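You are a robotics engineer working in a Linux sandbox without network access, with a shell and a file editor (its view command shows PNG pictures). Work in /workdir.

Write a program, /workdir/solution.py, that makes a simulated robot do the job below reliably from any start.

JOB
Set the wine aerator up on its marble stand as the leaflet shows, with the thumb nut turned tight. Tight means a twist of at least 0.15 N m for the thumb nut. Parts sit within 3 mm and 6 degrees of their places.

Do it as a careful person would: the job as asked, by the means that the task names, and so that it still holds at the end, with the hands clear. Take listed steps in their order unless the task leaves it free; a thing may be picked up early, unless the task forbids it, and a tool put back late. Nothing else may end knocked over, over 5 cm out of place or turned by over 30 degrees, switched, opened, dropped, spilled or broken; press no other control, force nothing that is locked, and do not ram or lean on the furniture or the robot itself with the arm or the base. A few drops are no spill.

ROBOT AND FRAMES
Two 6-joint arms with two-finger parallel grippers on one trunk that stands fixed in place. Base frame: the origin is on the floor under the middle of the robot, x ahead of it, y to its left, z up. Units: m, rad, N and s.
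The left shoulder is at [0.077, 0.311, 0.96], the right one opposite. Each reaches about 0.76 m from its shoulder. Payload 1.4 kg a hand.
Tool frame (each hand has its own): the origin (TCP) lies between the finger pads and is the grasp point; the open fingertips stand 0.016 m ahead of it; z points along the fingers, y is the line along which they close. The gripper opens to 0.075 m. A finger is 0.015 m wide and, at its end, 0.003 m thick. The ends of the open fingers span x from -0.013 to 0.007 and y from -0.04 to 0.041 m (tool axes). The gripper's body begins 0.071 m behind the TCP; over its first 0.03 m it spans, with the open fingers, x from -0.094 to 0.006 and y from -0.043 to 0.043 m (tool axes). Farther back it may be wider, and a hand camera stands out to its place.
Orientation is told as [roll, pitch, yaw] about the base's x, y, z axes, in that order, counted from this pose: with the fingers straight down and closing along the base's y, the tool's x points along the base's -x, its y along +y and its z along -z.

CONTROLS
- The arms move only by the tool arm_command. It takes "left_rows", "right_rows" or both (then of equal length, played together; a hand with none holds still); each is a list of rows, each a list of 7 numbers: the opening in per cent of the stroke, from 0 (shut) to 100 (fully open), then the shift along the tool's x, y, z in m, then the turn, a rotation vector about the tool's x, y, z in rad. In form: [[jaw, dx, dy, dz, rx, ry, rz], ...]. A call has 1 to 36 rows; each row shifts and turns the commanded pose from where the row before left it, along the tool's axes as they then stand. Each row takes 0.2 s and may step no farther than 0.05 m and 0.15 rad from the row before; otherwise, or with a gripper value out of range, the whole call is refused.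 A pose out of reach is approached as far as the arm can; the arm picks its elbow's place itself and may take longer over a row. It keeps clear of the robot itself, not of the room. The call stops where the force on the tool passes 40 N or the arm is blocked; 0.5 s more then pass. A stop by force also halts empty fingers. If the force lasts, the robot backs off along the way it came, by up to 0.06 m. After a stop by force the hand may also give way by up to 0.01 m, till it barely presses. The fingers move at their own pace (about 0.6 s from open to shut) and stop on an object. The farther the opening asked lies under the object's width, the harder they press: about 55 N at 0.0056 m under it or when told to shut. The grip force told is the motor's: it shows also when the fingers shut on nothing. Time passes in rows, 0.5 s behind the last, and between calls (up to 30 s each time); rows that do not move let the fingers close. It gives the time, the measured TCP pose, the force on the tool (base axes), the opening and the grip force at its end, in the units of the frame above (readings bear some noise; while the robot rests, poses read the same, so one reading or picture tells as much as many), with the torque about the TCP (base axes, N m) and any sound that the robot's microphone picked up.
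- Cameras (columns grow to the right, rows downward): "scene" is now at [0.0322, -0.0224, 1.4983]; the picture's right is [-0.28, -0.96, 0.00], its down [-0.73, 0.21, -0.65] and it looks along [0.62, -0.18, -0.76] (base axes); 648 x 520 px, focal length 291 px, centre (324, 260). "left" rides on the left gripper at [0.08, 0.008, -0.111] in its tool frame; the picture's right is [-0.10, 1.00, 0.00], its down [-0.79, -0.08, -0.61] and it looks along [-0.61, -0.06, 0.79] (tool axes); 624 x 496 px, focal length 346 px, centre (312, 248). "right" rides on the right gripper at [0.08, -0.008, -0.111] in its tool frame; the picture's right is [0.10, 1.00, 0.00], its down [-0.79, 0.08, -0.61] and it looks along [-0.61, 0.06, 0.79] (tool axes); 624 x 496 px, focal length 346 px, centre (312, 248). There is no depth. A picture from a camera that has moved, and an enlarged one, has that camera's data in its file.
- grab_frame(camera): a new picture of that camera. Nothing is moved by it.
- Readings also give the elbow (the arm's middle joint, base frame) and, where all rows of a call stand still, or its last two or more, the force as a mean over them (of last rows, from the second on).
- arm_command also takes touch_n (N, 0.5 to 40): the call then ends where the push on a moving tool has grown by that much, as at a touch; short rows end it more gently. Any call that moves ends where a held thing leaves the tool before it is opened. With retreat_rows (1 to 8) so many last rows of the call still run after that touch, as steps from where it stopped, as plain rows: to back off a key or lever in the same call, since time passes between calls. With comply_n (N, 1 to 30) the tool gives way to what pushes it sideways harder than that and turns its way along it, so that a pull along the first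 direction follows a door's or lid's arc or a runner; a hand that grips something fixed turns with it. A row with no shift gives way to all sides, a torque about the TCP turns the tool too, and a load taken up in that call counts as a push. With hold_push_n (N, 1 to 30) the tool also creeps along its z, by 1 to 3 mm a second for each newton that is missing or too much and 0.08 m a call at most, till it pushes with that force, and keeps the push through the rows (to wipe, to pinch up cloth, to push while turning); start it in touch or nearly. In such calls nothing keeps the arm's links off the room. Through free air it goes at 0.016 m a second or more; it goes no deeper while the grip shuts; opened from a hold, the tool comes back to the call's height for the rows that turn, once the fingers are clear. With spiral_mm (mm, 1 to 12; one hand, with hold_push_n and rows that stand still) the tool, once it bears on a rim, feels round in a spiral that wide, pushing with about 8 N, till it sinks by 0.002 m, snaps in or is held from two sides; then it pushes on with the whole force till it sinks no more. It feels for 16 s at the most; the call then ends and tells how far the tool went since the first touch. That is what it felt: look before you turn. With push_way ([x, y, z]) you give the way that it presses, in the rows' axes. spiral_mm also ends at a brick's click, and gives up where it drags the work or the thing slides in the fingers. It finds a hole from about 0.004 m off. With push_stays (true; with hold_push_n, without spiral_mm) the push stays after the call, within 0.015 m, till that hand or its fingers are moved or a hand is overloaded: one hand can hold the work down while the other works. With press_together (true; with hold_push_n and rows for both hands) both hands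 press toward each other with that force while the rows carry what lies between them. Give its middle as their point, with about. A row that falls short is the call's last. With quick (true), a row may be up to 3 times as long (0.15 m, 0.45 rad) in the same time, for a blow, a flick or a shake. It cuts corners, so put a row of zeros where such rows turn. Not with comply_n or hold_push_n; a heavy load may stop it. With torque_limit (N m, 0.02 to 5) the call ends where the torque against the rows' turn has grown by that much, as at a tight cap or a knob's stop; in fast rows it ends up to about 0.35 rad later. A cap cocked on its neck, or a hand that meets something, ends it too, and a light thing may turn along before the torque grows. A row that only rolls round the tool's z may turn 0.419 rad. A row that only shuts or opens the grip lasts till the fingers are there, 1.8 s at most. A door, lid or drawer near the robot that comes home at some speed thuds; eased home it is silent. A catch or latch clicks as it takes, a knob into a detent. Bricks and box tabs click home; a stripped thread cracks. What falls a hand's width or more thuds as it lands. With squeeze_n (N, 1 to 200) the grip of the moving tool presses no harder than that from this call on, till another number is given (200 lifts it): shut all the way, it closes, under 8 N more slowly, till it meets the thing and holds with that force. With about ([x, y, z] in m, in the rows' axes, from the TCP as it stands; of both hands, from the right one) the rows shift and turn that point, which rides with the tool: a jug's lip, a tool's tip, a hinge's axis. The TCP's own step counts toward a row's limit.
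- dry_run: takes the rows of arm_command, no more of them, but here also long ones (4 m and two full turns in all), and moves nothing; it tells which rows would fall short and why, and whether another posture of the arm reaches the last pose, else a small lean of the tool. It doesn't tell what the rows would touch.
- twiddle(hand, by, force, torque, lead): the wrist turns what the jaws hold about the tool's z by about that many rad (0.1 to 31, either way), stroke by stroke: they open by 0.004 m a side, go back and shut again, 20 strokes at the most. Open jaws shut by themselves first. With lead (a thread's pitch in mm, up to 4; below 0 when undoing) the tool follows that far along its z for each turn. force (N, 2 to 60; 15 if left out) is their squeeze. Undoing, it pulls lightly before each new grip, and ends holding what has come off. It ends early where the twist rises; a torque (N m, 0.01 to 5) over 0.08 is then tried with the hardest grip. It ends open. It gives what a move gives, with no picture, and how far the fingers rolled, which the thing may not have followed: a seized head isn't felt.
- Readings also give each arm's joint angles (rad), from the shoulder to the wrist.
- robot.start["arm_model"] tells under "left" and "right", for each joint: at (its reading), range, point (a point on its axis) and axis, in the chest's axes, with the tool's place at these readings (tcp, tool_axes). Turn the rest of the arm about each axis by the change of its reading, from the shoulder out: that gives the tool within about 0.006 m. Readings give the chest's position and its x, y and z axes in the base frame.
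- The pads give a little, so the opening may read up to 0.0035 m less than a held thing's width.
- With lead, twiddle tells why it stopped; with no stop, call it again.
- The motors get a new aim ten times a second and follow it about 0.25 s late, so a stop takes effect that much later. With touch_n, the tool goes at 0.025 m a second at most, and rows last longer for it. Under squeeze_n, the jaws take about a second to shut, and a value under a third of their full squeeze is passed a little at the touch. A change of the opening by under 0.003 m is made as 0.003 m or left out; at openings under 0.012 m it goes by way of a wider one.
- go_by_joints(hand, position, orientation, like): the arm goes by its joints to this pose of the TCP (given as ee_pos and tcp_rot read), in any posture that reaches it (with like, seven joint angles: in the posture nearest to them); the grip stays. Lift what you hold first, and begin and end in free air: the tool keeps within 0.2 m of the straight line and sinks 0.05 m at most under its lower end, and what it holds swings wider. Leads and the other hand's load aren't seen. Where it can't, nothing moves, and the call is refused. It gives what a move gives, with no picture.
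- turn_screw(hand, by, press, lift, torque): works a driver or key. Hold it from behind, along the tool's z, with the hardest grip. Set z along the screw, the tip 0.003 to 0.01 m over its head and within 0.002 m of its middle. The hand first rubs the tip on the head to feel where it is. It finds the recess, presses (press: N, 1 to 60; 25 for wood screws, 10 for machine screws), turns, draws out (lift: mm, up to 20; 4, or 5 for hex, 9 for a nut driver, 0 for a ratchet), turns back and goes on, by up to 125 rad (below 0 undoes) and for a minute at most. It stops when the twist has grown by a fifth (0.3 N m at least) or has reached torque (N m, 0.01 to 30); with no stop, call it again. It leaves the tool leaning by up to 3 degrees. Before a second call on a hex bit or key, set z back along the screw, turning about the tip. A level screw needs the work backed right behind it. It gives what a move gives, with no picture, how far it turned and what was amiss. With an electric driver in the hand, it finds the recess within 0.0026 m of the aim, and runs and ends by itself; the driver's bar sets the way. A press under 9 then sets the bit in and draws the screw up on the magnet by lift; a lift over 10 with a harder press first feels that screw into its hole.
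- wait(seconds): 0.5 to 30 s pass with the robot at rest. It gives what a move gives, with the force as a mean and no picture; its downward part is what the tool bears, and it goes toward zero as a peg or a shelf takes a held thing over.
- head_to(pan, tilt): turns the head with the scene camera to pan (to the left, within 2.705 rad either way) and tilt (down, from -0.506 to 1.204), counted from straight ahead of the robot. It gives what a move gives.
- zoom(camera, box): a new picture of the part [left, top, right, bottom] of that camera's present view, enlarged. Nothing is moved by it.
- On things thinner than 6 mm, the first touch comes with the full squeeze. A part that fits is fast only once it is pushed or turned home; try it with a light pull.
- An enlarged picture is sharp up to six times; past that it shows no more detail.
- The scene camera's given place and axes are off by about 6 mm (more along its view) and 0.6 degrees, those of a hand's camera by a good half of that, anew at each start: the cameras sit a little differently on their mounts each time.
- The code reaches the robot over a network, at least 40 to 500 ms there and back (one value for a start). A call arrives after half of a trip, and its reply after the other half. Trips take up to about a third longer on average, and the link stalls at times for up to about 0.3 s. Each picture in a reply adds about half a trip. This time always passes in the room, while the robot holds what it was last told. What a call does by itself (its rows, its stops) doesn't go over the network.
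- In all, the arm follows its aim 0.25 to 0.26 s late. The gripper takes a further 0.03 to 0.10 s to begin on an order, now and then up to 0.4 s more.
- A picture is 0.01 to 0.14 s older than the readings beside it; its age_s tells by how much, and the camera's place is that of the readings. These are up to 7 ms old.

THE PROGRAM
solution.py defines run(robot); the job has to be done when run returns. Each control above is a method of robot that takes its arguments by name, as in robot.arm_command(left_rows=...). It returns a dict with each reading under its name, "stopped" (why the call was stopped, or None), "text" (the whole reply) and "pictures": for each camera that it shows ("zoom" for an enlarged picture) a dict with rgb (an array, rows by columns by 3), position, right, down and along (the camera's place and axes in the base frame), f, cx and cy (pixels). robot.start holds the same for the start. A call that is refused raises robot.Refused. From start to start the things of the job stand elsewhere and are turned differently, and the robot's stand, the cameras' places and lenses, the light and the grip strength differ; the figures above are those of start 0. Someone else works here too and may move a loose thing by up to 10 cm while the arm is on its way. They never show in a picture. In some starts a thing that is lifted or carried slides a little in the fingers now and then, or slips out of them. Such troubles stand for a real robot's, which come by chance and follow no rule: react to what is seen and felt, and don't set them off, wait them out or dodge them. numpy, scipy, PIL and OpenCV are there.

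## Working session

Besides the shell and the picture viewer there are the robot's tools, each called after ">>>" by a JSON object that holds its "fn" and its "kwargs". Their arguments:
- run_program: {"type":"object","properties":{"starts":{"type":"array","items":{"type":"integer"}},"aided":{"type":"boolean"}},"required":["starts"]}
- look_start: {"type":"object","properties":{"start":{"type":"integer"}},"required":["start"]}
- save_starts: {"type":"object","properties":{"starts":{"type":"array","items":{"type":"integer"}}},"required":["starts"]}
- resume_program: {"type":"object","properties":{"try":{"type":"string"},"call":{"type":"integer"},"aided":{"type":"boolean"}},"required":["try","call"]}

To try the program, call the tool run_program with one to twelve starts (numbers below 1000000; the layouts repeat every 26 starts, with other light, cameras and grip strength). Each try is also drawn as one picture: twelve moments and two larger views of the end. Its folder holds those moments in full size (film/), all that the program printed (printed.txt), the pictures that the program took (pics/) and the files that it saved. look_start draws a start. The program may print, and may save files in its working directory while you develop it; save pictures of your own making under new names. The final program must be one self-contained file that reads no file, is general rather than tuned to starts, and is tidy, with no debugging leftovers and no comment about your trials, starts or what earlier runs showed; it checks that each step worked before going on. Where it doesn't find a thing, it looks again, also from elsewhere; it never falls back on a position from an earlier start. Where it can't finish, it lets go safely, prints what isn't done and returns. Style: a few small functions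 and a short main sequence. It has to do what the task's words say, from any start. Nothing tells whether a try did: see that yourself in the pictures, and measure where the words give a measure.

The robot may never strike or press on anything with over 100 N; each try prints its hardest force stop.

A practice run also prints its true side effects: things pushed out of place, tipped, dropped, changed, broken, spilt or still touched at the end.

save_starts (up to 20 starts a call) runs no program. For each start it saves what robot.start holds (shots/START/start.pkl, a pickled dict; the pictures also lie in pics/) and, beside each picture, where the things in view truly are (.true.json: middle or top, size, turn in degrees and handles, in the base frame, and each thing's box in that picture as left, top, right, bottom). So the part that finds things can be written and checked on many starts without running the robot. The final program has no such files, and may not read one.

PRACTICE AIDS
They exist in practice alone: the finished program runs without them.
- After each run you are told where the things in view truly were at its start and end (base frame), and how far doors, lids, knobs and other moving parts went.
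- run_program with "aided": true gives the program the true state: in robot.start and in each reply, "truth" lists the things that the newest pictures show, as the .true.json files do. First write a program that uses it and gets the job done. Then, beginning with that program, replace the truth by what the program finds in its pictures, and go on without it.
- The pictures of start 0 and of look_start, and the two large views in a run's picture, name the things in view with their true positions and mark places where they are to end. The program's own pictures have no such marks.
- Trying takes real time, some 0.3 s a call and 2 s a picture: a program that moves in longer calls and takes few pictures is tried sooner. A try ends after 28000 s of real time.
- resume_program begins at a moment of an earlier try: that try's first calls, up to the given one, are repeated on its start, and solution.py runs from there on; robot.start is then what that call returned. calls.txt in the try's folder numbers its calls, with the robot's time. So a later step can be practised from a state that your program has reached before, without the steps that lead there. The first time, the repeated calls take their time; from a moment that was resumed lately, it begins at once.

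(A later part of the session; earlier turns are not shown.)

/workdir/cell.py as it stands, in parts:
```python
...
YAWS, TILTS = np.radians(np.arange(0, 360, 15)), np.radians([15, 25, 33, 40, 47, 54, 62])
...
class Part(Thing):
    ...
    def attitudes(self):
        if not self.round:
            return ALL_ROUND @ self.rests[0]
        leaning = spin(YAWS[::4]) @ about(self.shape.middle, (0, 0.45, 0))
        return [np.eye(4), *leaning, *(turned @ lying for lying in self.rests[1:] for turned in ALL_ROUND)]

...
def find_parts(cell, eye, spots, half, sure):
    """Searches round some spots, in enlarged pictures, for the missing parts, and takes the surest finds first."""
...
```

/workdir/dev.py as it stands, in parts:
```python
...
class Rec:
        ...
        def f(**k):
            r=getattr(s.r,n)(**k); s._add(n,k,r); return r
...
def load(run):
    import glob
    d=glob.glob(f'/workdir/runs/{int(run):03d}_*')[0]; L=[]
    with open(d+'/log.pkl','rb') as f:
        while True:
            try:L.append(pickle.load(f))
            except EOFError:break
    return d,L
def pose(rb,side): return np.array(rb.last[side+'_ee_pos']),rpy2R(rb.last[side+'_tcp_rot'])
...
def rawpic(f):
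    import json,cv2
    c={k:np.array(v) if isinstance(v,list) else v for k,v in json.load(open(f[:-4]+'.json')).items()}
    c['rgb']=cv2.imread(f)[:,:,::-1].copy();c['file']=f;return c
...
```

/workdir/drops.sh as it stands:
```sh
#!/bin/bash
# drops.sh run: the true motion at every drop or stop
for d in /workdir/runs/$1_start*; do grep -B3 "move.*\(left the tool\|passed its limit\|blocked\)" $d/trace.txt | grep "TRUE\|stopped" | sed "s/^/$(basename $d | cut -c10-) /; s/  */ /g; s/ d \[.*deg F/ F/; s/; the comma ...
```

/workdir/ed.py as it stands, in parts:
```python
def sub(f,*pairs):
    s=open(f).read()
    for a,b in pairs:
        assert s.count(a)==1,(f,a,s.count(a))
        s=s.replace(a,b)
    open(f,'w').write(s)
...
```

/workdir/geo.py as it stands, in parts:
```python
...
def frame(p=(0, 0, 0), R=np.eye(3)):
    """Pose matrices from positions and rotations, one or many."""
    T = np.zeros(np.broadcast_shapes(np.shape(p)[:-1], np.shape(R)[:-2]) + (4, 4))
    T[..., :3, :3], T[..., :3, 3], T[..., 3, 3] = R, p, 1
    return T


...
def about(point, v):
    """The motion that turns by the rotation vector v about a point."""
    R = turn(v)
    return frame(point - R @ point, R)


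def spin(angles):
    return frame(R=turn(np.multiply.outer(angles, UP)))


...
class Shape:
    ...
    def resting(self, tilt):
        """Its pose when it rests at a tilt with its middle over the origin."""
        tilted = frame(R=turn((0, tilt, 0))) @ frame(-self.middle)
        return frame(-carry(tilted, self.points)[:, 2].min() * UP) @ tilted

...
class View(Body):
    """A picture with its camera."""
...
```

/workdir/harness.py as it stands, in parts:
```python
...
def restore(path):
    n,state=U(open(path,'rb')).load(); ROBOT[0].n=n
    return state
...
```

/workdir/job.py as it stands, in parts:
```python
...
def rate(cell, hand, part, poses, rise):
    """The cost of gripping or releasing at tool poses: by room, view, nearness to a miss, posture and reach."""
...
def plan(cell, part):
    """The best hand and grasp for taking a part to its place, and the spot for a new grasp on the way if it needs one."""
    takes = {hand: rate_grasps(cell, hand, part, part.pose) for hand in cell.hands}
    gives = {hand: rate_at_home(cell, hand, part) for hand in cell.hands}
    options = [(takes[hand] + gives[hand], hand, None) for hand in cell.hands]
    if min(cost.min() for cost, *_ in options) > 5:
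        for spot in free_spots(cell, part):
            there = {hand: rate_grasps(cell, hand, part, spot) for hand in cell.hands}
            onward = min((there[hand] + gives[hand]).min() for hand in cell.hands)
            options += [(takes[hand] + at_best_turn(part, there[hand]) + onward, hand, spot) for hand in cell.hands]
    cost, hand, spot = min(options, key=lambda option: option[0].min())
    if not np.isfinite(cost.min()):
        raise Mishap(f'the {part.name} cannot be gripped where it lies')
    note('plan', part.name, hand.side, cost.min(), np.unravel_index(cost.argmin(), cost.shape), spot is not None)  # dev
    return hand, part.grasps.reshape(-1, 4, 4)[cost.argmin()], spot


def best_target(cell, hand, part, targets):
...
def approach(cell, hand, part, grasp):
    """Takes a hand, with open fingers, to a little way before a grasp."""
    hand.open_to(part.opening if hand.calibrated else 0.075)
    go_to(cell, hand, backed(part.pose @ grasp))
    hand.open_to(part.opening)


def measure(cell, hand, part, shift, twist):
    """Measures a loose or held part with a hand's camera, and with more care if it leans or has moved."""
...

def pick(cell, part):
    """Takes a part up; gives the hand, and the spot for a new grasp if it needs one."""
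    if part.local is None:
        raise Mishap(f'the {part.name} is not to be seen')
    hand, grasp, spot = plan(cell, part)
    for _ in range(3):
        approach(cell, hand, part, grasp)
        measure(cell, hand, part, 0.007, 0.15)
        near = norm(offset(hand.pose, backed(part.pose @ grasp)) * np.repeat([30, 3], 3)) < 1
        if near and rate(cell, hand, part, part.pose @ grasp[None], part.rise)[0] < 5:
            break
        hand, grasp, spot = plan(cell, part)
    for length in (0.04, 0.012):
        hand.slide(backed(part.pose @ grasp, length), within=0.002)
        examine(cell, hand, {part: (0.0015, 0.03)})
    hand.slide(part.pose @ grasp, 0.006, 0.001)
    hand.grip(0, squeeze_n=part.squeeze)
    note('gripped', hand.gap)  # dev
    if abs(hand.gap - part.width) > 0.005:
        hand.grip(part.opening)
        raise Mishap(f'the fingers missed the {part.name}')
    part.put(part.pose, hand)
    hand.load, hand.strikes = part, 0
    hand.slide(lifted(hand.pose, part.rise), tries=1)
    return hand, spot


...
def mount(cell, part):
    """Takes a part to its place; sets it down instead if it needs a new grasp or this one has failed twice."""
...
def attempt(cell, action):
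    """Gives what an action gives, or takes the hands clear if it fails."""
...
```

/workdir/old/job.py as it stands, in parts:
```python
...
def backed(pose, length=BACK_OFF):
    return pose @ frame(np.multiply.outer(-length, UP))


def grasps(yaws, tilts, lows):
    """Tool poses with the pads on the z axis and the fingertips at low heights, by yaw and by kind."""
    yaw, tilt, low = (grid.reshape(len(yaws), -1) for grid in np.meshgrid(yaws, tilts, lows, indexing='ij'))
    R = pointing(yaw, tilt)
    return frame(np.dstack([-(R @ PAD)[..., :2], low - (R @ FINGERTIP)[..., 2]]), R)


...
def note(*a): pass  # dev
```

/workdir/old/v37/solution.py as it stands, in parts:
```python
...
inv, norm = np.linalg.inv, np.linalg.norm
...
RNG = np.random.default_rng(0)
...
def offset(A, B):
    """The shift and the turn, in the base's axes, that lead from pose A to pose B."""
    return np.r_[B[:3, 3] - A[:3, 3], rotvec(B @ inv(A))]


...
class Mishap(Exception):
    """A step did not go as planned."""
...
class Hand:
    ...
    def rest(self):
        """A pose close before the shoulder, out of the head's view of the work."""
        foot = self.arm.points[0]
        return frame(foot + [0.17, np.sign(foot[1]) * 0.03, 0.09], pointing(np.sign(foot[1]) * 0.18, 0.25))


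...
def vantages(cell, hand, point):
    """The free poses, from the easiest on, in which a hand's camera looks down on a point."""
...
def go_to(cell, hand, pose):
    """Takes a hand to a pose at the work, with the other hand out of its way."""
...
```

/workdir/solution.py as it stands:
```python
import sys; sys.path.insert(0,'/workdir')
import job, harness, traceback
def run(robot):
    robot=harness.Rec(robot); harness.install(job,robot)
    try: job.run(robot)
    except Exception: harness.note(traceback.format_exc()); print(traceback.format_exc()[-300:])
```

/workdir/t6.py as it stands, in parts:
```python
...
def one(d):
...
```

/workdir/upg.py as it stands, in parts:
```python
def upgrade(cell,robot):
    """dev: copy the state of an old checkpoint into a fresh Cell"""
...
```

View /workdir/runs/039_start92/ov/0058.jpg

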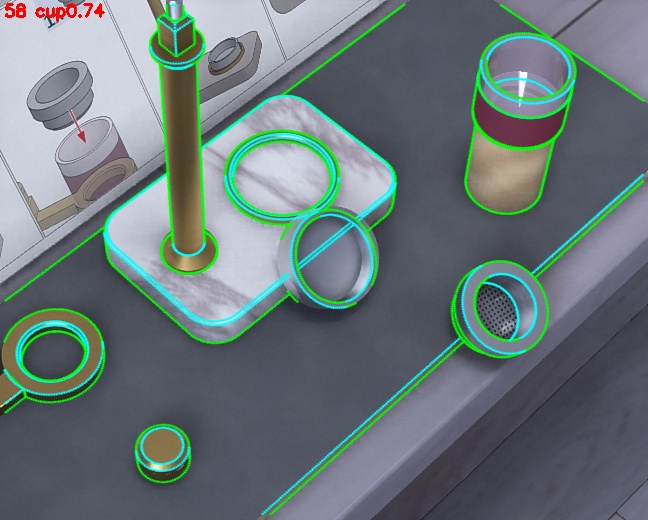

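```bash
cd /workdir; for r in 018 019 020 021 022 024 025 026 027 028 031 032 033 035 038 039; do ls -d runs/${r}_start* >/dev/null 2>&1 && ./drops.sh $r 2>/dev/null | grep -B1 "left the tool" | grep TRUE | sed "s/^/$r /" | cut -c1-130; done; grep -c "held thing left" runs/0{23,30,37}_*/printed.txt | grep -v ":0"; cat parts.py; cat t6.py t9.py
```

```text
018 5 [26 41s] TRUE drip cup [0.4, 0.073, 0.804] -> [0.4, 0.073, 0.778] yaw -115 tilt 0
020 28 [352 582s] TRUE sediment sieve [0.609, -0.225, 0.807] -> [0.706, -0.3, 0.772] yaw -88 tilt 0
020 36 [26 49s] TRUE drip cup [0.355, 0.131, 0.805] -> [0.345, 0.063, 0.788] yaw 96 tilt 24
020 38 [93 131s] TRUE ring arm [0.514, 0.172, 0.819] -> [0.54, 0.177, 0.779] yaw -90 tilt 0
020 38 [436 664s] TRUE sediment sieve [0.447, -0.217, 0.809] -> [0.498, -0.205, 0.781] yaw -94 tilt 0
022 38 [117 152s] TRUE thumb nut [0.407, 0.143, 0.805] -> [0.419, 0.146, 0.778] yaw 178 tilt 0
022 38 [141 185s] TRUE thumb nut [0.417, 0.144, 0.802] -> [0.429, 0.142, 0.778] yaw 179 tilt 0
035 14 [66 102s] TRUE drip cup [0.445, -0.016, 0.805] -> [0.483, -0.038, 0.778] yaw -70 tilt 0
035 19 [106 160s] TRUE ring arm [0.297, 0.271, 0.824] -> [0.315, 0.241, 0.779] yaw 56 tilt 0
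038 66 [26 43s] TRUE drip cup [0.446, -0.014, 0.795] -> [0.446, -0.014, 0.778] yaw -68 tilt 0
039 92 [28 44s] TRUE drip cup [0.444, -0.014, 0.805] -> [0.533, -0.041, 0.794] yaw -79 tilt 41
runs/023_start58/printed.txt:1
runs/030_start16/printed.txt:1
runs/030_start17/printed.txt:1
from geo import *

BOARD = Shape(sweep([(0, -9), (0, 0)], half=(250, 100), sides=4))
HOLDER, HOLDER_ON_BOARD = Shape(sweep([(23, 0), (23, 63), (19, 63), (19, 3)])), frame((0.135, -0.045, 0))
STAND = Shape(sweep([(20, 0), (20, 18.5), (18.5, 20)], half=(60, 32), sides=32),
              sweep([(16, 20), (9, 28), (9, 182), (13, 187), (13, 190)], BRASS, -50),
              sweep([(6, 190), (6, 206.9), (4, 209.6)], BRASS, -50, sides=4),
              sweep([(3.85, 209.6), (3.85, 220), (2.85, 221)], ANY, -50, sides=32),
              sweep([(33.5, 20), (33.5, 25), (30.75, 25), (29.25, 23.5), (29.25, 20), (33.5, 20)], BRASS, 25))
CUP = Shape(sweep([(27, 0), (28.5, 2), (28.5, 18), (25.5, 18), (25.5, 10), (24.5, 7.4), (22.5, 5.2), (20, 4)], STEEL))
RING_ARM = Shape(sweep([(13, 0), (13, 20), (6.25, 20), (6.25, 0), (13, 0)], BRASS, sides=4),
                 sweep([(8, 0), (8, 8)], BRASS, 30.5, (9.5, 0), 4),
                 sweep([(28, 0), (28, 8), (19.7, 8), (18.2, 6.5), (18.2, 0), (28, 0)], BRASS, 75))
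NUT = Shape(sweep([(9, 0), (9, 4), (14, 4), (14, 16), (11, 18)], BRASS))
AERATOR = Shape(sweep([(5.2, 0), (5.2, 18), (17.5, 45), (17.5, 60), (26, 60), (26, 100), (23, 100), (23, 65)]),
                sweep([(26, 62), (26.3, 62), (26.3, 88), (26, 88), (26, 62)], RED))
SIEVE = Shape(sweep([(20.2, 0), (22.2, 2), (22.2, 14), (26.5, 14), (26.5, 24), (19, 24), (19, 3)], STEEL))

# Sections of a finger: z, least x, and the inner and outer y from its pad, in mm.
FINGER = np.array([(-63, -92, 3, 25), (-55, -78, 3.4, 25), (-37, -52, 2.4, 18), (-19, -35.7, 1.3, 10.3),
                   (-3, -21.3, .3, 5.9), (12, -7.8, 0, 3.4), (15, -4.4, 0, 2.7)]) / 1000
FINGER_EDGE = 0.0062


def finger_grid(side):
    z, back, inner, outer = FINGER.T
    front = np.full_like(z, FINGER_EDGE)
    corners = [(front, inner), (front, outer), (back, outer), (back, inner)]
    return np.array([np.c_[x, side * y, z] for x, y in corners[::side]]), ANY, np.zeros((0, 6))


FINGERS = {side: Shape(finger_grid(side)) for side in (1, -1)}
PALM = Shape(sweep([(45, -100), (45, -60)], ANY, -44, (6, 40), 4))
FINGER_POINTS = np.array([(x, y, z) for z, back, *ys in FINGER for y in ys
                          for x in np.linspace(back, FINGER_EDGE, 2 + int(-back / 0.02))])
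# Balls round the gripper's body, the wrist and the camera: x, y, z and radius.
BALLS = np.array([(x, y, -83, 26) for x in (-82, -57, -31, -6) for y in (-31, -10, 10, 31)]
                 + [(-44, y, -115, 45) for y in (-15, 15)] + [(-44, 0, -166, 55)]
                 + [(25, 0, -120, 20), (55, 0, -120, 20), (87, 0, -120, 24)]) / 1000
"""dev: survey + head finder on the recorded pictures of real runs"""
import sys,glob,job,cell as C,seeing,harness,time,json,pickle
from job import *
from dev import rawpic
from lay import truth,NAMES
class R:
    start=pickle.load(open('/workdir/shots/0/start.pkl','rb'))
    head_to=lambda s,**k:None
    grab_frame=lambda s,**k:{'pictures':{'scene':s.lens}}
def one(d):
    r=R(); Z=sorted(glob.glob(d+'/pics/*_zoom.png')); r.lens=rawpic([f for f in sorted(glob.glob(d+'/pics/*_scene.png')) if f<Z[0]][-1])
    c=Cell(r); T=truth(int(d.split('start')[1])%26)
    seeing.shoot=C.shoot=lambda eye,*a:View(rawpic(Z.pop(0)),eye.pose@eye.mount)
    S={}; C.note=lambda *a:S.update({a[1]:a[2]} if a[0]=='found' else {a[0][6:]:a[1]}); C.park=C.scout=lambda c:None; t=time.time(); out=[]
    try: take_stock(c)
    except Mishap as m: return f'{d} {m}'
    d0=c.stand.middle-T[NAMES['stand']]['centre']
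    for k in list(NAMES)[1:]:
        p,tr=getattr(c,k),T[NAMES[k]]
        out.append(f"{k[:3]} {S.get(p.name,0):.2f} "+('NONE' if p.local is None else f"{np.abs(p.middle-tr['centre']-d0).max()*1000:.0f}mm t{np.degrees(np.arccos(p.pose[2,2])):.0f}/{tr['tilt']}"))
    return f"{d[14:]} s{S['stand']:.2f} b{S['board']:.2f} "+'|'.join(out)+f" {time.time()-t:.0f}s"
if __name__=='__main__':
    from multiprocessing import Pool
    for r in Pool(2).imap(one,sorted(sum([glob.glob(f'/workdir/runs/{a}') for a in sys.argv[1:]],[]))): print(r,flush=True)
"""dev: study() on a recorded picture:  t9.py RUN look_call pic part"""
import sys,harness,time,seeing,viz
from job import *
from dev import rawpic
d='/workdir/runs/'+sys.argv[1]
c,eye,view,doubts=harness.load_look(f'{d}/ov/{int(sys.argv[2]):04d}.pkl')
fresh=Cell(type('R',(),dict(start=__import__('pickle').load(open('shots/0/start.pkl','rb')))))
for old,new in zip(c.parts,fresh.parts):
    for k,v in vars(new).items():
        if k not in('parent','local','base'): setattr(old,k,v)
part=getattr(c,sys.argv[4])
look=Look(c,eye,view,doubts); look.seek(); look.fit(); look.accept()
seeing.note=lambda *a:print(*map(harness.fmt,a))
V=View(rawpic(f'{d}/pics/{sys.argv[3]}_zoom.png'),eye.pose@eye.mount)
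seeing.shoot=lambda *a:V
print(harness.fmt(part.pose),part.middle)
p0=part.pose
for k in range(4):
    part.put(p0); t=time.time()
    try: study(c,eye,part)
    except Mishap as m: print(m)
    print(part.middle,part.pose[:3,2],round(time.time()-t,1))
cv2.imwrite('tmp/a.png',viz.overlay(V,[Body(part.shape,part.pose)],[])[:,:,::-1])
if len(sys.argv)>5:
    part.put(p0)
    spot = frame([*part.middle[:2], c.board.pose[2, 3]])
    F=sorted(sightings(V,part.shape,part.attitudes(),spot,(.02,.02)),key=lambda f:-f[0])
    ims=[]
    for f in F[:12]:
        s,p=best_fit(part,[f],[t for t in c.seen if t is not part],1)
        print(round(f[0],2),carry(f[2],part.shape.middle),f[2][:3,2],'->',round(s,2),carry(p,part.shape.middle),p[:3,2])
        ims.append(viz.overlay(V,[Body(part.shape,p)],[])[160:360,220:420,::-1])
    cv2.imwrite('tmp/a.png',np.vstack([np.hstack(ims[:6]),np.hstack(ims[6:])]))
```

```bash
cd /workdir && cat ed.py res.py resume.json; cat harness.py | head -120; cat arms.py
```

```text
def sub(f,*pairs):
    s=open(f).read()
    for a,b in pairs:
        assert s.count(a)==1,(f,a,s.count(a))
        s=s.replace(a,b)
    open(f,'w').write(s)
def cut(f,a,b,new):
    s=open(f).read(); i=s.index(a); j=s.index(b,i) if b else len(s)
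    open(f,'w').write(s[:i]+new+s[j:])
"""dev: solution.py for resuming; reads resume.json {try, call, steps}"""
import sys,json; sys.path.insert(0,'/workdir')
import job, harness, traceback, upg
def run(robot):
    cfg=json.load(open('/workdir/resume.json'))
    robot=harness.Rec(robot); harness.install(job,robot)
    try:
        cell,=harness.restore(f"/workdir/runs/{cfg['try']}/ck_{cfg['call']}.pkl")
        upg.upgrade(cell,robot)
        exec(cfg['code'],dict(vars(job),cell=cell,robot=robot,note=harness.note))
    except Exception: harness.note(traceback.format_exc()); print(traceback.format_exc()[-300:])
{"try": "032_start19", "call": 54, "code": "\nimport harness\ncell.ring_arm.local=None\ntake_stock(cell)\nhand,grasp,spot=plan(cell,cell.ring_arm)\nnote('goal',backed(cell.ring_arm.pose@grasp),hand.joints(backed(cell.ring_arm.pose@grasp)).round(2).tolist())\norig=robot.r.arm_command\ndef ac(**k):\n    note('DRY',robot.r.dry_run(**{a:b for a,b in k.items() if 'rows' in a})['text'])\n    r=orig(**k); note('TEXT',r['text'][:400]); return r\nrobot.r.arm_command=ac\nattempt(cell,lambda c:approach(c,hand,c.ring_arm,grasp))\n"}"""dev only: logging robot wrapper"""
import sys,pickle,time,os,numpy as np
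try:
    import threadpoolctl; threadpoolctl.threadpool_limits(1)
except Exception: pass
np.set_printoptions(precision=4,suppress=True,linewidth=170)
MINE=('marble aerator stand','drip cup','ring arm','wine aerator','sediment sieve','thumb nut')
class Rec:
    def __init__(s,robot):
        s.r=robot; s.start=robot.start; s.Refused=robot.Refused; s.n=0; s.last=dict(robot.start); s.truth={}; s.t0=time.time()
        s._add('start',{},robot.start)
    def _add(s,n,k,r):
        e={a:b for a,b in r.items() if a!='pictures'}
        e['pictures']={a:{x:y for x,y in p.items() if x!='rgb'} for a,p in r.get('pictures',{}).items()}
        e['call']=n;e['args']=k;e['n']=s.n;e['tag']=''
        s.last.update({a:b for a,b in r.items() if a!='pictures'})
        for t in r.get('truth') or []:
            o=s.truth.get(t['name'])
            if o and t['name'] in MINE and s.n and np.linalg.norm(np.subtract(o['centre'],t['centre']))>0.0035: note('  TRUE',t['name'],o['centre'],'->',t['centre'],'yaw',t['yaw'],'tilt',t['tilt'])
            s.truth[t['name']]=t
        e['state']={a:b for a,b in s.last.items() if a not in('text','arm_model','pictures','truth')}
        with open('log.pkl','ab') as f: pickle.dump(e,f)
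    def __getattr__(s,n):
        if n.startswith('__'): raise AttributeError(n)
        def f(**k):
            r=getattr(s.r,n)(**k); s.n+=1; s._add(n,k,r)
            return r
        return f
    def __reduce__(s): return (type(None),())

import cv2, traceback
LOG=[None]; ROBOT=[None]
def fmt(a):
    if isinstance(a,np.ndarray):
        if a.shape==(4,4): return f"p{(a[:3,3]*1000).round(1)} yaw{np.degrees(np.arctan2(a[1,0],a[0,0])):.1f} tilt{np.degrees(np.arccos(np.clip(a[2,2],-1,1))):.1f}"
        if a.shape==(6,): return f"{(a[:3]*1000).round(1)}mm {np.degrees(a[3:]).round(1)}deg"
    if isinstance(a,(float,np.floating)): return f"{a:.4g}"
    if isinstance(a,tuple): return '('+','.join(fmt(x) for x in a)+')'
    return str(a)
def note(*a):
    r=ROBOT[0]
    with open('trace.txt','a') as f: f.write((f"[{r.n} {r.last.get('time_s',0):.0f}s] " if isinstance(r,Rec) else '')+' '.join(fmt(x) for x in a)+'\n')
def install(job,robot,overlays=True):
    """patch logging into the program's modules"""
    import seeing,viz,arms,cell
    ROBOT[0]=robot; job.note=cell.note=seeing.note=arms.note=note; os.makedirs('ov',exist_ok=True)
    def checkpoint(c):
        truth_error(c); save(f'{robot.n}',c); note('   real',round(time.time()-robot.t0),'cpu',round(time.process_time()))
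    job.checkpoint=checkpoint
    if hasattr(seeing.Look,'_fit'): return
    seeing.Look._fit=seeing.Look.fit
    init=seeing.Look.__init__
    def snap(s,c,eye,view,doubts):
        with open(f'ov/{getattr(ROBOT[0],"n",0):04d}.pkl','wb') as f:
            Small(f).dump((c,eye,doubts,view.f,view.centre,view.guess,cv2.imencode('.jpg',view.rgb,[1,97])[1].tobytes()))
        init(s,c,eye,view,doubts)
    seeing.Look.__init__=snap
    def fit(s,*more):
        r=s._fit(*more); n=getattr(ROBOT[0],'n',0)
        txt=' '.join(f"{t.name.split()[-1]}{seeing.share([o for o in s.found if o.body in s.family(t)]):.2f}" for t in s.doubts)+(f' COVERED{seeing.share(s.found):.2f}' if s.covered else '')
        note('    fit',s.eye.side,f'x{s.view.f/s.eye.lens["f"]:.1f}',txt,'sway',s.sway.scale@s.sway.x,'MISSED' if r else '')
        if overlays:
            cv2.imwrite(f'ov/{n:04d}.jpg',viz.overlay(s.view,list(s.bodies.values()),s.scene,text=f'{n} '+txt)[:,:,::-1])
        return r
    seeing.Look.fit=fit
    arms.Hand._command=arms.Hand.command
    def command(s,moves,**k):
        why=s._command(moves,**k); L=ROBOT[0].last
        note('      move',s.side,len(moves),'d',np.r_[moves[:,:3,3].sum(0),arms.rotvec(moves).sum(0)],'F',np.array(L[s.side+'_force']),'T',np.array(L[s.side+'_torque']),'gap',s.gap,why or '')
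        return why
    arms.Hand.command=command
class P(pickle.Pickler):
    def persistent_id(s,o):
        import parts
        if isinstance(o,Rec): return 'robot'
        if isinstance(o,parts.Shape):
            for k,v in vars(parts).items():
                if v is o: return k
class Small(P):
    def persistent_id(s,o):
        if isinstance(o,np.ndarray) and o.size>600: return 'robot'
        return P.persistent_id(s,o)
def load_look(path):
    import geo
    c,eye,doubts,f,centre,guess,jpg=U(open(path,'rb')).load()
    return c,eye,geo.View(dict(rgb=cv2.imdecode(np.frombuffer(jpg,np.uint8),1),f=f,cx=centre[0]+.5,cy=centre[1]+.5),guess),doubts
class U(pickle.Unpickler):
    def persistent_load(s,k):
        import parts
        return ROBOT[0] if k=='robot' else getattr(parts,k)
def save(name,*state):
    with open(f'ck_{name}.pkl','wb') as f: P(f).dump((ROBOT[0].n,state))
    note('CHECKPOINT',name,'call',ROBOT[0].n)
def restore(path):
    n,state=U(open(path,'rb')).load(); ROBOT[0].n=n
    return state
def truth_error(cell):
    import json
    N={'stand':'marble aerator stand','sieve':'sediment sieve','aerator':'wine aerator'}
    T=ROBOT[0].truth; out=[]
    if N['stand'] not in T: return
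    d0=cell.stand.middle-T[N['stand']]['centre']
    for p in cell.parts:
        t=T.get(N.get(p.name,p.name))
        if t and p.local is not None: out.append(f"{p.name.split()[-1]}{((p.middle-t['centre']-d0)*1000).round().astype(int)}")
    note('vs truth: stand',(d0*1000).round(),*out)
from parts import *

JOINTS = [0, 1, 3, 4, 5, 6]
WORK = np.array([0.5, 0, 0.85])


def pointing(yaw, tilt):
    """The tool's rotation with the fingers tilted from straight down toward a compass direction."""
    return turn(np.multiply.outer(yaw, UP)) @ turn(np.multiply.outer(tilt, (0, -1, 0))) @ np.diag([-1., 1, -1])


def angle(axis, a, b):
    """The turn about an axis that leads from direction a to direction b."""
    return np.arctan2(np.cross(a, b) @ axis, (a * b).sum(-1) - (a @ axis) * (b @ axis))


class Arm:
    """An arm's kinematics, for one posture or many: a swivel, three parallel hinges and a two-joint wrist."""

    def __init__(self, start, side):
        model = start['arm_model'][side]
        chest = frame(start['chest position'], np.transpose(start['chest axes']))
        self.zero, self.limits = np.array(model['at'])[JOINTS], np.array(model['range'])[JOINTS].T
        self.points = carry(chest, model['point'])[JOINTS]
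        self.axes = unit(np.array(model['axis'])[JOINTS] @ chest[:3, :3].T)
        self.tool = chest @ frame(model['tcp'], Rotation.from_matrix(np.transpose(model['tool_axes'])).as_matrix())
        self.wrist = self.points[5] + self.axes[5] * ((self.points[4] - self.points[5]) @ self.axes[5])

    def links(self, q):
        motions = [np.eye(4)]
        for point, axis, change in zip(self.points, self.axes, np.moveaxis(q - self.zero, -1, 0)):
            motions.append(motions[-1] @ about(point, np.multiply.outer(change, axis)))
        return motions[1:]

    def pose(self, q):
        return self.links(q)[-1] @ self.tool

    def jacobian(self, q):
        links = self.links(q)
        axes = np.array([T[:3, :3] @ axis for T, axis in zip(links, self.axes)])
        levers = self.pose(q)[:3, 3] - [carry(T, point) for T, point in zip(links, self.points)]
        return np.c_[np.cross(axes, levers), axes].T

    def solve(self, T):
        """The joint angles for tool poses; a pose that is too far off gets a straight elbow."""
        (swivel, hinge, _, _, nod, roll), (foot, shoulder, elbow, carpus, _, _) = self.axes, self.points
        turned = lambda axis, by: turn(np.multiply.outer(by, axis))
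        M = T @ inv(self.tool)
        d1 = angle(swivel, self.wrist - foot, carry(M, self.wrist) - foot)
        M = about(foot, np.multiply.outer(-d1, swivel)) @ M
        way, level = M[..., :3, :3] @ roll, np.cross(hinge, nod)
        level *= np.sign(level @ roll)
        d5 = angle(nod, roll, level) + np.arcsin(np.clip(way @ np.cross(nod, level), -1, 1))
        pitch = angle(hinge, turned(nod, d5) @ roll, way)
        d6 = angle(roll, nod, inv(turned(hinge, pitch) @ turned(nod, d5)) @ M[..., :3, :3] @ nod)
        reach = carry(M, self.wrist) + turned(hinge, pitch) @ (carpus - self.wrist) - shoulder
        upper, fore = elbow - shoulder, carpus - elbow
        bend = ((reach ** 2).sum(-1) - upper @ upper - fore @ fore) / (2 * norm(upper) * norm(fore))
        d3 = np.arccos(np.clip(bend, -1, 1)) - angle(hinge, upper, fore)
        d2 = angle(hinge, upper + turned(hinge, d3) @ fore, reach)
        q = self.zero + np.stack([d1, d2, d3, pitch - d2 - d3, d5, d6], -1)
        middle = self.limits.mean(0)
        return middle + (q - middle + np.pi) % (2 * np.pi) - np.pi

    def slack(self, q):
        """How far the postures keep from the joints' limits and from a straight elbow."""
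        return np.minimum(q - self.limits[0] - [0, 0, .5, 0, 0, 0], self.limits[1] - q).min(-1)


class Mishap(Exception):
    """A step did not go as planned."""


class Thing:
    """A shape at a pose, which may ride on another thing or on a hand, and the least share of its edges to be seen."""

    ROCKS, least = False, 0.4

    def __init__(self, name, shape, parent=None, local=None):
        self.name, self.shape, self.parent, self.local = name, shape, parent, local

    @property
    def pose(self):
        return self.local if self.parent is None else self.parent.pose @ self.local

    @property
    def middle(self):
        return carry(self.pose, self.shape.middle)

    @property
    def hull(self):
        return carry(self.pose, self.shape.hull)

    def put(self, pose, parent=None):
        self.parent, self.local = parent, pose if parent is None else inv(parent.pose) @ pose

    def distance(self, points):
        return self.shape.distance(carry(inv(self.pose), points))

    def play(self, shift, twist):
        """How it may have moved by about so much, as far as what it rests on allows."""
        return Play(self.middle, (shift, shift, 0), (0, 0, twist))

    def attitudes(self):
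        """The ways in which it may rest."""
        return [np.eye(4)]


class Hand:
    """An arm and its gripper, moved in true poses: a Kalman filter learns how these differ from the readings."""

    ZOOM = 3
    # The expected errors of the six joints and of the arm's place and attitude, and how they drift with travel.
    ERRORS = np.repeat([0.035, 0.008, 0.012], [6, 3, 3])
    DRIFT = np.repeat([0.004, 0.0005, 0.001], [6, 3, 3])

    def __init__(self, robot, side):
        self.robot, self.side, self.arm = robot, side, Arm(robot.start, side)
        self.errors, self.doubt = np.zeros(12), np.diag(self.ERRORS ** 2)
        self.jaw, self.load, self.calibrated = 100., None, False
        self.misses, self.strikes = [], 0
        self.read(robot.start)
        self.lens = robot.start['pictures'][side]
        self.told_mount = self.mount = inv(self.reading) @ camera_pose(self.lens)
        self.looked_from, self.aim = self.q, self.pose

    def read(self, reply):
        rotation = Rotation.from_euler('xyz', reply[self.side + '_tcp_rot']).as_matrix() @ pointing(0, 0)
        self.reading, self.gap = frame(reply[self.side + '_ee_pos'], rotation), reply[self.side + '_finger_gap']

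    @property
    def footing(self):
        return frame(self.errors[6:9]) @ about(WORK, self.errors[9:])

    @property
    def q(self):
        return self.arm.solve(self.reading) + self.errors[:6]

    @property
    def pose(self):
        return self.footing @ self.arm.pose(self.q)

    @property
    def gripper(self):
        return [Thing('gripper', shape, self, frame((0, side * self.gap / 2, 0))) for side, shape in (*FINGERS.items(), (0, PALM))]

    def joints(self, poses):
        return self.arm.solve(inv(self.footing) @ poses)

    def sway(self):
        """The play that the tool's true pose has now."""
        travel, self.looked_from = min(norm(self.q - self.looked_from), 2), self.q
        self.doubt = self.doubt + np.diag(self.DRIFT ** 2) * (travel + 0.02)
        play = Play(self.pose[:3, 3])
        H = np.c_[self.arm.jacobian(self.q), np.eye(6)]
        H[:3, 9:] = np.cross(np.eye(3), play.pivot - WORK).T
        play.scale = np.linalg.cholesky(H @ self.doubt @ H.T)
        self.gain = self.doubt @ H.T @ inv(play.scale).T
        return play

    def learn(self, play):
        self.errors = self.errors + self.gain @ play.x
        self.doubt = self.doubt - self.gain @ (np.eye(6) - play.doubt) @ self.gain.T

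    def balls(self, q, gap, loaded=False):
        """Middles and radii of balls that enclose the arm, in each of many postures."""
        links = [self.footing @ T for T in self.arm.links(q)]
        elbow, carpus = (carry(links[k], self.arm.points[k]) for k in (2, 3))
        forearm = elbow[..., None, :] + np.linspace(0, 1, 5)[:, None] * (carpus - elbow)[..., None, :]
        motor = carry(links[3], [1.4 * self.arm.points[4] - 0.4 * self.arm.wrist])
        finger = FINGER_POINTS + [0, gap / 2, 0]
        load = carry(self.load.local, self.load.shape.hull) if loaded and self.load else np.zeros((0, 3))
        points = np.r_[finger, finger * [1, -1, 1], load]
        middles = np.concatenate([forearm, motor, carry(links[-1] @ self.arm.tool, np.r_[BALLS[:, :3], points])], -2)
        return middles, np.r_[[0.055] * 5, 0.043, BALLS[:, 3], np.zeros(len(points))]

    def clearances(self, q, gap, obstacles, loaded=False):
        """How far the arm keeps from each obstacle (first axis) in each posture."""
        middles, radii = self.balls(q, gap, loaded)
        return np.array([(thing.distance(middles) - radii).min(-1) for thing in obstacles])

    def distance(self, points):
        middles, radii = self.balls(self.q, self.gap)
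        middles, radii = np.r_[middles[radii > 0], [self.pose[:3, 3]]], np.r_[radii[radii > 0], self.gap / 2 + 0.01]
        squares = (points ** 2).sum(-1, keepdims=True) - 2 * points @ middles.T + (middles ** 2).sum(-1)
        return (np.sqrt(squares.clip(0)) - radii).min(-1)

    def command(self, moves, **options):
        """Plays motions of the tool as rows; returns why they were stopped, if so."""
        rows = np.c_[np.full(len(moves), self.jaw), moves[:, :3, 3], rotvec(moves)].tolist()
        for k in range(0, len(rows), 36):
            try:
                reply = self.robot.arm_command(**{self.side + '_rows': rows[k:k + 36]}, **options)
            except self.robot.Refused as refusal:
                raise Mishap(refusal)
            self.read(reply)
            if reply['stopped']:
                return reply['stopped']

    def follow(self, postures, step, **options):
        """Goes through the postures in rows of about the step's length, and backs off if the tool is held up."""
        q, self.aim = np.r_[[self.q], postures] - self.errors[:6], self.footing @ self.arm.pose(postures[-1])
        T = self.arm.pose(q)
        moves = inv(T[:-1]) @ T[1:]
        effort = np.r_[0, np.maximum(norm(moves[:, :3, 3], axis=1), norm(rotvec(moves), axis=1) / 4).cumsum()]
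        marks = np.linspace(0, effort[-1], 2 + int(effort[-1] / step))
        T = self.arm.pose(np.transpose([np.interp(marks, effort, joint) for joint in q.T]))
        moves = inv(T[:-1]) @ T[1:]
        stopped, short = self.command(moves, **options), norm(offset(self.reading, T[-1])[:3])
        if not stopped and short > 0.02:
            self.command(inv(moves[::-1][:int(short / step) + 2]))
            raise Mishap('the arm has met something')
        return stopped

    def slide(self, goal, step=0.012, within=0.003, tries=2):
        """Goes in a straight line, and makes up for what the soft joints leave undone."""
        for attempt in range(tries):
            left = offset(self.pose, goal)
            if norm(left[:3]) < within and norm(left[3:]) < 10 * within:
                break
            postures = self.joints(np.array([moved(self.pose, left * t) for t in np.linspace(.1, 1, 10)]))
            if self.arm.slack(postures[-1]) < -0.03:
                raise Mishap('a pose is out of reach')
            if why := self.follow(postures, step):
                raise Mishap(why)

    def wiggle(self, shift, radius):
        """Shifts the tool in small level circles, which lets a caught part slip into its seat."""
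        t = np.linspace(0, 1, 40)[:, None]
        circles = radius * (6 * np.minimum(t, 1 - t)).clip(0, 1) * spin(5 * np.pi * t[:, 0])[:, :3, 0]
        if why := self.follow(self.joints(frame(circles + t * shift) @ self.pose), radius):
            raise Mishap(why)

    def travel(self, goal, obstacles):
        """Goes to a pose along a short curve in joint space that is bent away from the obstacles."""
        start, end, t = self.q, self.joints(goal), np.sin(np.linspace(0, np.pi / 2, 36))[:, None] ** 2
        ends = self.clearances(np.array([start, end]), self.gap, obstacles, True).min(0)
        wanted = (ends + 0.06 * norm(end - start) * np.c_[t, 1 - t]).min(1).clip(None, 0.03)
        bends, least_slack = np.zeros((1, 2, 1, 6)), min(0.05, *self.arm.slack(np.array([start, end])))
        for spread in np.geomspace(0.25, 0.015, 9) * min(norm(end - start), 2):
            q = start + t * (end - start) + 3 * t * (1 - t) * ((1 - t) * bends[:, 0] + t * bends[:, 1])
            gaps = self.clearances(q, self.gap, obstacles, True).min(0)
            cost = (50 * (wanted - gaps).clip(0) + 20 * (least_slack - self.arm.slack(q)).clip(0)).sum(1)
            for path, weight in (q, 0.2), (self.arm.pose(q)[..., :3, 3], 2):
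                cost += weight * norm(np.diff(path, axis=1), axis=2).sum(1)
            best = np.argsort(cost)[:5]
            if len(bends) == 1 and not self.load and (gaps >= wanted - 0.002).all():
                break
            bends = np.r_[bends[best[:1]], bends[RNG.choice(best, 60)] + RNG.normal(size=(60, 2, 1, 6)) * spread]
        note('    way', (gaps[best[0]] - wanted).min(), ends, len(q))  # dev
        if (gaps[best[0]] < np.minimum(wanted / 3, ends.min() - 0.001)).any():
            raise Mishap('there is no free way')
        if why := self.follow(q[best[0]], 0.03):
            raise Mishap(why)

    def open_to(self, gap):
        """Sets the opening that the fingers take with the next move."""
        self.jaw = float(np.clip(gap / 0.075, 0, 1) * 100)

    def grip(self, gap, **options):
        self.open_to(gap)
        self.command(np.eye(4)[None], **options)

    @property
    def rest(self):
        """A pose close before the shoulder, out of the head's view of the work."""
        foot = self.arm.points[0]
        return frame(foot + [0.17, np.sign(foot[1]) * 0.03, 0.09], pointing(np.sign(foot[1]) * 0.18, 0.25))


def note(*a): pass  # dev
```

```bash
cd /workdir && cat upg.py && python - <<'E'
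from ed import sub
sub('cell.py',("""        leaning = spin(YAWS[::4]) @ about(self.shape.middle, (0, 0.45, 0))
""","""        leaning = (turned @ self.shape.resting(tilt) for tilt in (0.35, 0.7) for turned in spin(YAWS[::3]))
"""))
E
cat > t11.py <<'E'
"""dev: head finder for one part on recorded tiles:  t11.py RUN ck first_zoom_pic part"""
import sys,glob,harness,time,seeing,viz,cell as C,pickle,upg
from job import *
from dev import rawpic
d='/workdir/runs/'+sys.argv[1]
class R:
    start=pickle.load(open('/workdir/shots/0/start.pkl','rb')); n=0
harness.ROBOT[0]=R()
c,=harness.restore(f'{d}/ck_{sys.argv[2]}.pkl'); upg.upgrade(c,R())
part=getattr(c,sys.argv[4]); C.note=lambda *a:print(*map(harness.fmt,a))
for k in range(3):
    Z=[f for f in sorted(glob.glob(d+'/pics/*_zoom.png')) if f.split('/')[-1]>=sys.argv[3]]
    C.shoot=lambda eye,*a:View(rawpic(Z.pop(0)),eye.pose@eye.mount)
    part.local=None; t=time.time()
    find_parts(c,c.head,[c.board.pose @ frame((x, -0.03, 0)) for x in (-.285, -.095, .095, .285)],(.1,.15),.57)
    print(part.middle-c.stand.middle,part.pose[:3,2],round(time.time()-t,1))
    try:
        h,g,s=plan(c,part); print(h.side,s is None,rate(c,h,part,part.pose@g[None],part.rise))
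    except Mishap as m: print(m)
E
ls runs/039_start92/pics | sed -n 20,60p | grep png | tr '\n' ' '
```

```text
def upgrade(cell,robot):
    """dev: copy the state of an old checkpoint into a fresh Cell"""
    import job
    for old,new in zip(cell.parts,fresh(cell,robot).parts):
        for k,v in vars(new).items():
            if k not in('parent','local','base'): setattr(old,k,v)
    for h in cell.hands: h.read(robot.start); h.aim=h.pose
    for b in fresh(cell,robot).room[3:]: cell.room=[r for r in cell.room if r.name!='trunk' or r.shape.blocks[0,2]>.3]+[b]*(len(cell.room)<6)
    return cell
def fresh(cell,robot):
    import job,pickle
    class R: start=pickle.load(open('/workdir/shots/0/start.pkl','rb'))
    return job.Cell(R)
011_zoom.png 012_zoom.png 013_zoom.png 014_zoom.png 017_right.png 019_zoom.png 023_zoom.png 025_zoom.png 031_zoom.png 041_zoom.png 042_zoom.png 043_zoom.png 045_zoom.png 046_zoom.png 047_zoom.png 048_zoom.png 049_zoom.png 050_zoom.png 054_zoom.png 055_zoom.png 056_zoom.png 
```

```bash
cd /workdir && ls runs/039_start92/pics | grep png | tr '\n' ' '; sed -n 30,48p runs/039_start92/calls.txt | cut -c1-150; export OPENBLAS_NUM_THREADS=1; python t11.py 039_start92 43 047 cup
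```

```text
000_left.png 000_right.png 000_scene.png 005_scene.png 006_zoom.png 007_zoom.png 008_zoom.png 009_zoom.png 010_zoom.png 011_zoom.png 012_zoom.png 013_zoom.png 014_zoom.png 017_right.png 019_zoom.png 023_zoom.png 025_zoom.png 031_zoom.png 041_zoom.png 042_zoom.png 043_zoom.png 045_zoom.png 046_zoom.png 047_zoom.png 048_zoom.png 049_zoom.png 050_zoom.png 054_zoom.png 055_zoom.png 056_zoom.png 057_zoom.png 058_zoom.png 059_zoom.png 060_zoom.png 061_zoom.png 062_zoom.png 066_zoom.png 067_zoom.png 068_zoom.png 069_zoom.png 070_zoom.png 071_zoom.png 075_zoom.png 076_zoom.png 077_zoom.png 078_zoom.png 079_zoom.png 080_zoom.png 084_zoom.png 085_zoom.png 086_zoom.png 087_zoom.png 088_zoom.png 089_zoom.png 090_zoom.png 091_zoom.png 092_zoom.png 096_zoom.png 097_zoom.png 098_zoom.png 099_zoom.png 100_zoom.png 101_zoom.png 105_zoom.png 106_zoom.png 107_zoom.png 108_zoom.png 109_zoom.png 110_zoom.png 114_zoom.png 115_zoom.png 116_zoom.png 117_zoom.png 118_zoom.png 119_zoom.png 120_zoom.png 121_zoom.png 122_zoom.png 126_zoom.png 127_zoom.png 128_zoom.png 129_zoom.png 130_zoom.png 131_zoom.png 30 45.6 s arm_command
31 46.6 s arm_command
32 48.0 s arm_command
33 49.3 s arm_command
34 53.4 s arm_command
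35 53.5 s zoom
36 54.0 s zoom
37 54.4 s zoom
38 54.9 s zoom
39 55.3 s zoom
40 55.8 s zoom
41 55.9 s zoom
42 56.0 s zoom
43 56.1 s zoom
44 59.7 s arm_command
45 60.5 s arm_command
46 60.5 s zoom
47 61.1 s zoom
48 61.5 s zoom
found drip cup 0.8176 p[545.1 -35.2 788.3] yaw-135.4 tilt41.3
[-0.0435 -0.0434 -0.0854] [-0.4718 -0.4609  0.7516] 2.9
right True [1.7315]
found drip cup 0.8179 p[545.1 -35.2 788.3] yaw-135.4 tilt41.3
[-0.0435 -0.0434 -0.0854] [-0.4719 -0.4609  0.7516] 2.8
right True [1.7312]
found drip cup 0.8211 p[545.1 -35.2 788.3] yaw-135.4 tilt41.3
[-0.0435 -0.0434 -0.0854] [-0.4721 -0.4609  0.7515] 2.9
right True [1.7337]
```

```bash
cd /workdir && python - <<'E'
from ed import sub
sub('job.py',
('''    """The best hand and grasp for taking a part to its place, and the spot for a new grasp on the way if it needs one."""''',
 '''    """The best hand and grasp, if any, for taking a part to its place, and the spot for a new grasp if it needs one."""'''),
('''    if not np.isfinite(cost.min()):
        raise Mishap(f'the {part.name} cannot be gripped where it lies')
    note('plan', part.name, hand.side, cost.min(), np.unravel_index(cost.argmin(), cost.shape), spot is not None)  # dev
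    return hand, part.grasps.reshape(-1, 4, 4)[cost.argmin()], spot
''','''    note('plan', part.name, hand.side, cost.min(), np.unravel_index(cost.argmin(), cost.shape), spot is not None)  # dev
    if np.isfinite(cost.min()):
        return hand, part.grasps.reshape(-1, 4, 4)[cost.argmin()], spot
'''),
('''def pick(cell, part):
    """Takes a part up; gives the hand, and the spot for a new grasp if it needs one."""
    if part.local is None:
        raise Mishap(f'the {part.name} is not to be seen')
    hand, grasp, spot = plan(cell, part)
    for _ in range(3):
        approach(cell, hand, part, grasp)
        measure(cell, hand, part, 0.007, 0.15)
        near = norm(offset(hand.pose, backed(part.pose @ grasp)) * np.repeat([30, 3], 3)) < 1
        if near and rate(cell, hand, part, part.pose @ grasp[None], part.rise)[0] < 5:
            break
        hand, grasp, spot = plan(cell, part)
    for length''','''def inspect(cell, part):
    """Measures a loose part from over it, with the nearer hand's camera."""
    hand = min(cell.hands, key=lambda hand: norm(hand.rest[:3, 3] - part.middle))
    for pose in RNG.permutation(vantages(cell, hand, part.middle)[:9])[:1]:
        go_to(cell, hand, pose)
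        measure(cell, hand, part, 0.007, 0.15)


def reach_for(cell, part):
    """Brings a hand before a grasp that still seems good from near; gives the plan."""
    if part.local is None:
        raise Mishap(f'the {part.name} is not to be seen')
    for limit in (5, 5, np.inf, np.inf):
        if not (choice := plan(cell, part)):
            inspect(cell, part)
            continue
        hand, grasp, _ = choice
        approach(cell, hand, part, grasp)
        measure(cell, hand, part, 0.007, 0.15)
        near = norm(offset(hand.pose, backed(part.pose @ grasp)) * np.repeat([30, 3], 3)) < 1
        if near and rate(cell, hand, part, part.pose @ grasp[None], part.rise)[0] < limit:
            return choice
    raise Mishap(f'the {part.name} cannot be gripped where it lies')


def pick(cell, part):
    """Takes a part up; gives the hand, and the spot for a new grasp if it needs one."""
    hand, grasp, spot = reach_for(cell, part)
    for length'''))
import json
json.dump({"try":"039_start92","call":43,"code":"import job\nfor _ in range(3): attempt(cell,lambda c:mount(c,c.cup) if not c.cup.mounted else None)\n"},open('resume.json','w'))
E
cp res.py solution.py; export OPENBLAS_NUM_THREADS=1; (python t6.py '039*' '038*' '037*' '035*' > tmp/t6.txt 2>&1 &)
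```

```text
(no output)
```

>>> {"fn": "resume_program", "kwargs": {"try": "039_start92", "call": 43, "aided": true}}

```text
start 92: the program ran to its end; ended at 101 s after 32 calls; force stops 0; side effects: aerator stand is still touched; picture: runs/040_start92/film.png
truly, at the start (base frame, m): marble aerator stand middle [0.575, 0.002, 0.88], turned -45.0 degrees; drip cup middle [0.446, -0.013, 0.778], turned -66.0 degrees; ring arm middle [0.458, 0.133, 0.779], turned -45.0 degrees; wine aerator middle [0.607, -0.15, 0.822], turned -45.0 degrees; sediment sieve middle [0.506, -0.135, 0.779], turned 127.0 degrees; thumb nut middle [0.415, 0.048, 0.778], turned 134.0 degrees; record brush middle [0.488, 0.347, 0.771], turned -53.0 degrees; black work board middle [0.543, -0.022, 0.796], turned -45.0 degrees; coaster middle [0.389, 0.446, 0.763], turned -35.0 degrees; aerator leaflet middle [0.698, 0.119, 0.893], turned -45.0 degrees; coaster middle [0.304, 0.53, 0.763], turned -45.0 degrees
truly, at the end (base frame, m): marble aerator stand middle [0.575, 0.002, 0.88], turned -45.0 degrees; drip cup middle [0.593, -0.015, 0.798], turned -43.0 degrees; ring arm middle [0.458, 0.133, 0.779], turned -45.0 degrees; wine aerator middle [0.607, -0.15, 0.822], turned -45.0 degrees; sediment sieve middle [0.506, -0.136, 0.779], turned 127.0 degrees; thumb nut middle [0.415, 0.048, 0.778], turned 134.0 degrees; black work board middle [0.543, -0.022, 0.796], turned -45.0 degrees; aerator leaflet middle [0.698, 0.119, 0.893], turned -45.0 degrees; coaster middle [0.389, 0.446, 0.763], turned -35.0 degrees; coaster middle [0.304, 0.53, 0.763], turned -45.0 degrees; record brush middle [0.488, 0.347, 0.771], turned -53.0 degrees; screw cap middle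 [0.805, 0.202, 0.975], turned 135.0 degrees; foil capsule middle [0.918, 0.099, 0.978], turned 135.0 degrees; dip dish middle [0.941, -0.134, 0.78], turned -45.0 degrees; bottle stopper middle [0.562, 0.541, 1.073], turned -35.0 degrees; whisky bottle middle [0.562, 0.541, 0.943], turned -35.0 degrees
truly, parts that move: middle table drawer slides from 0 (shut) to 330 (open) mm: 0 at the start, 0 to 0 on the way, 0 at the end
```

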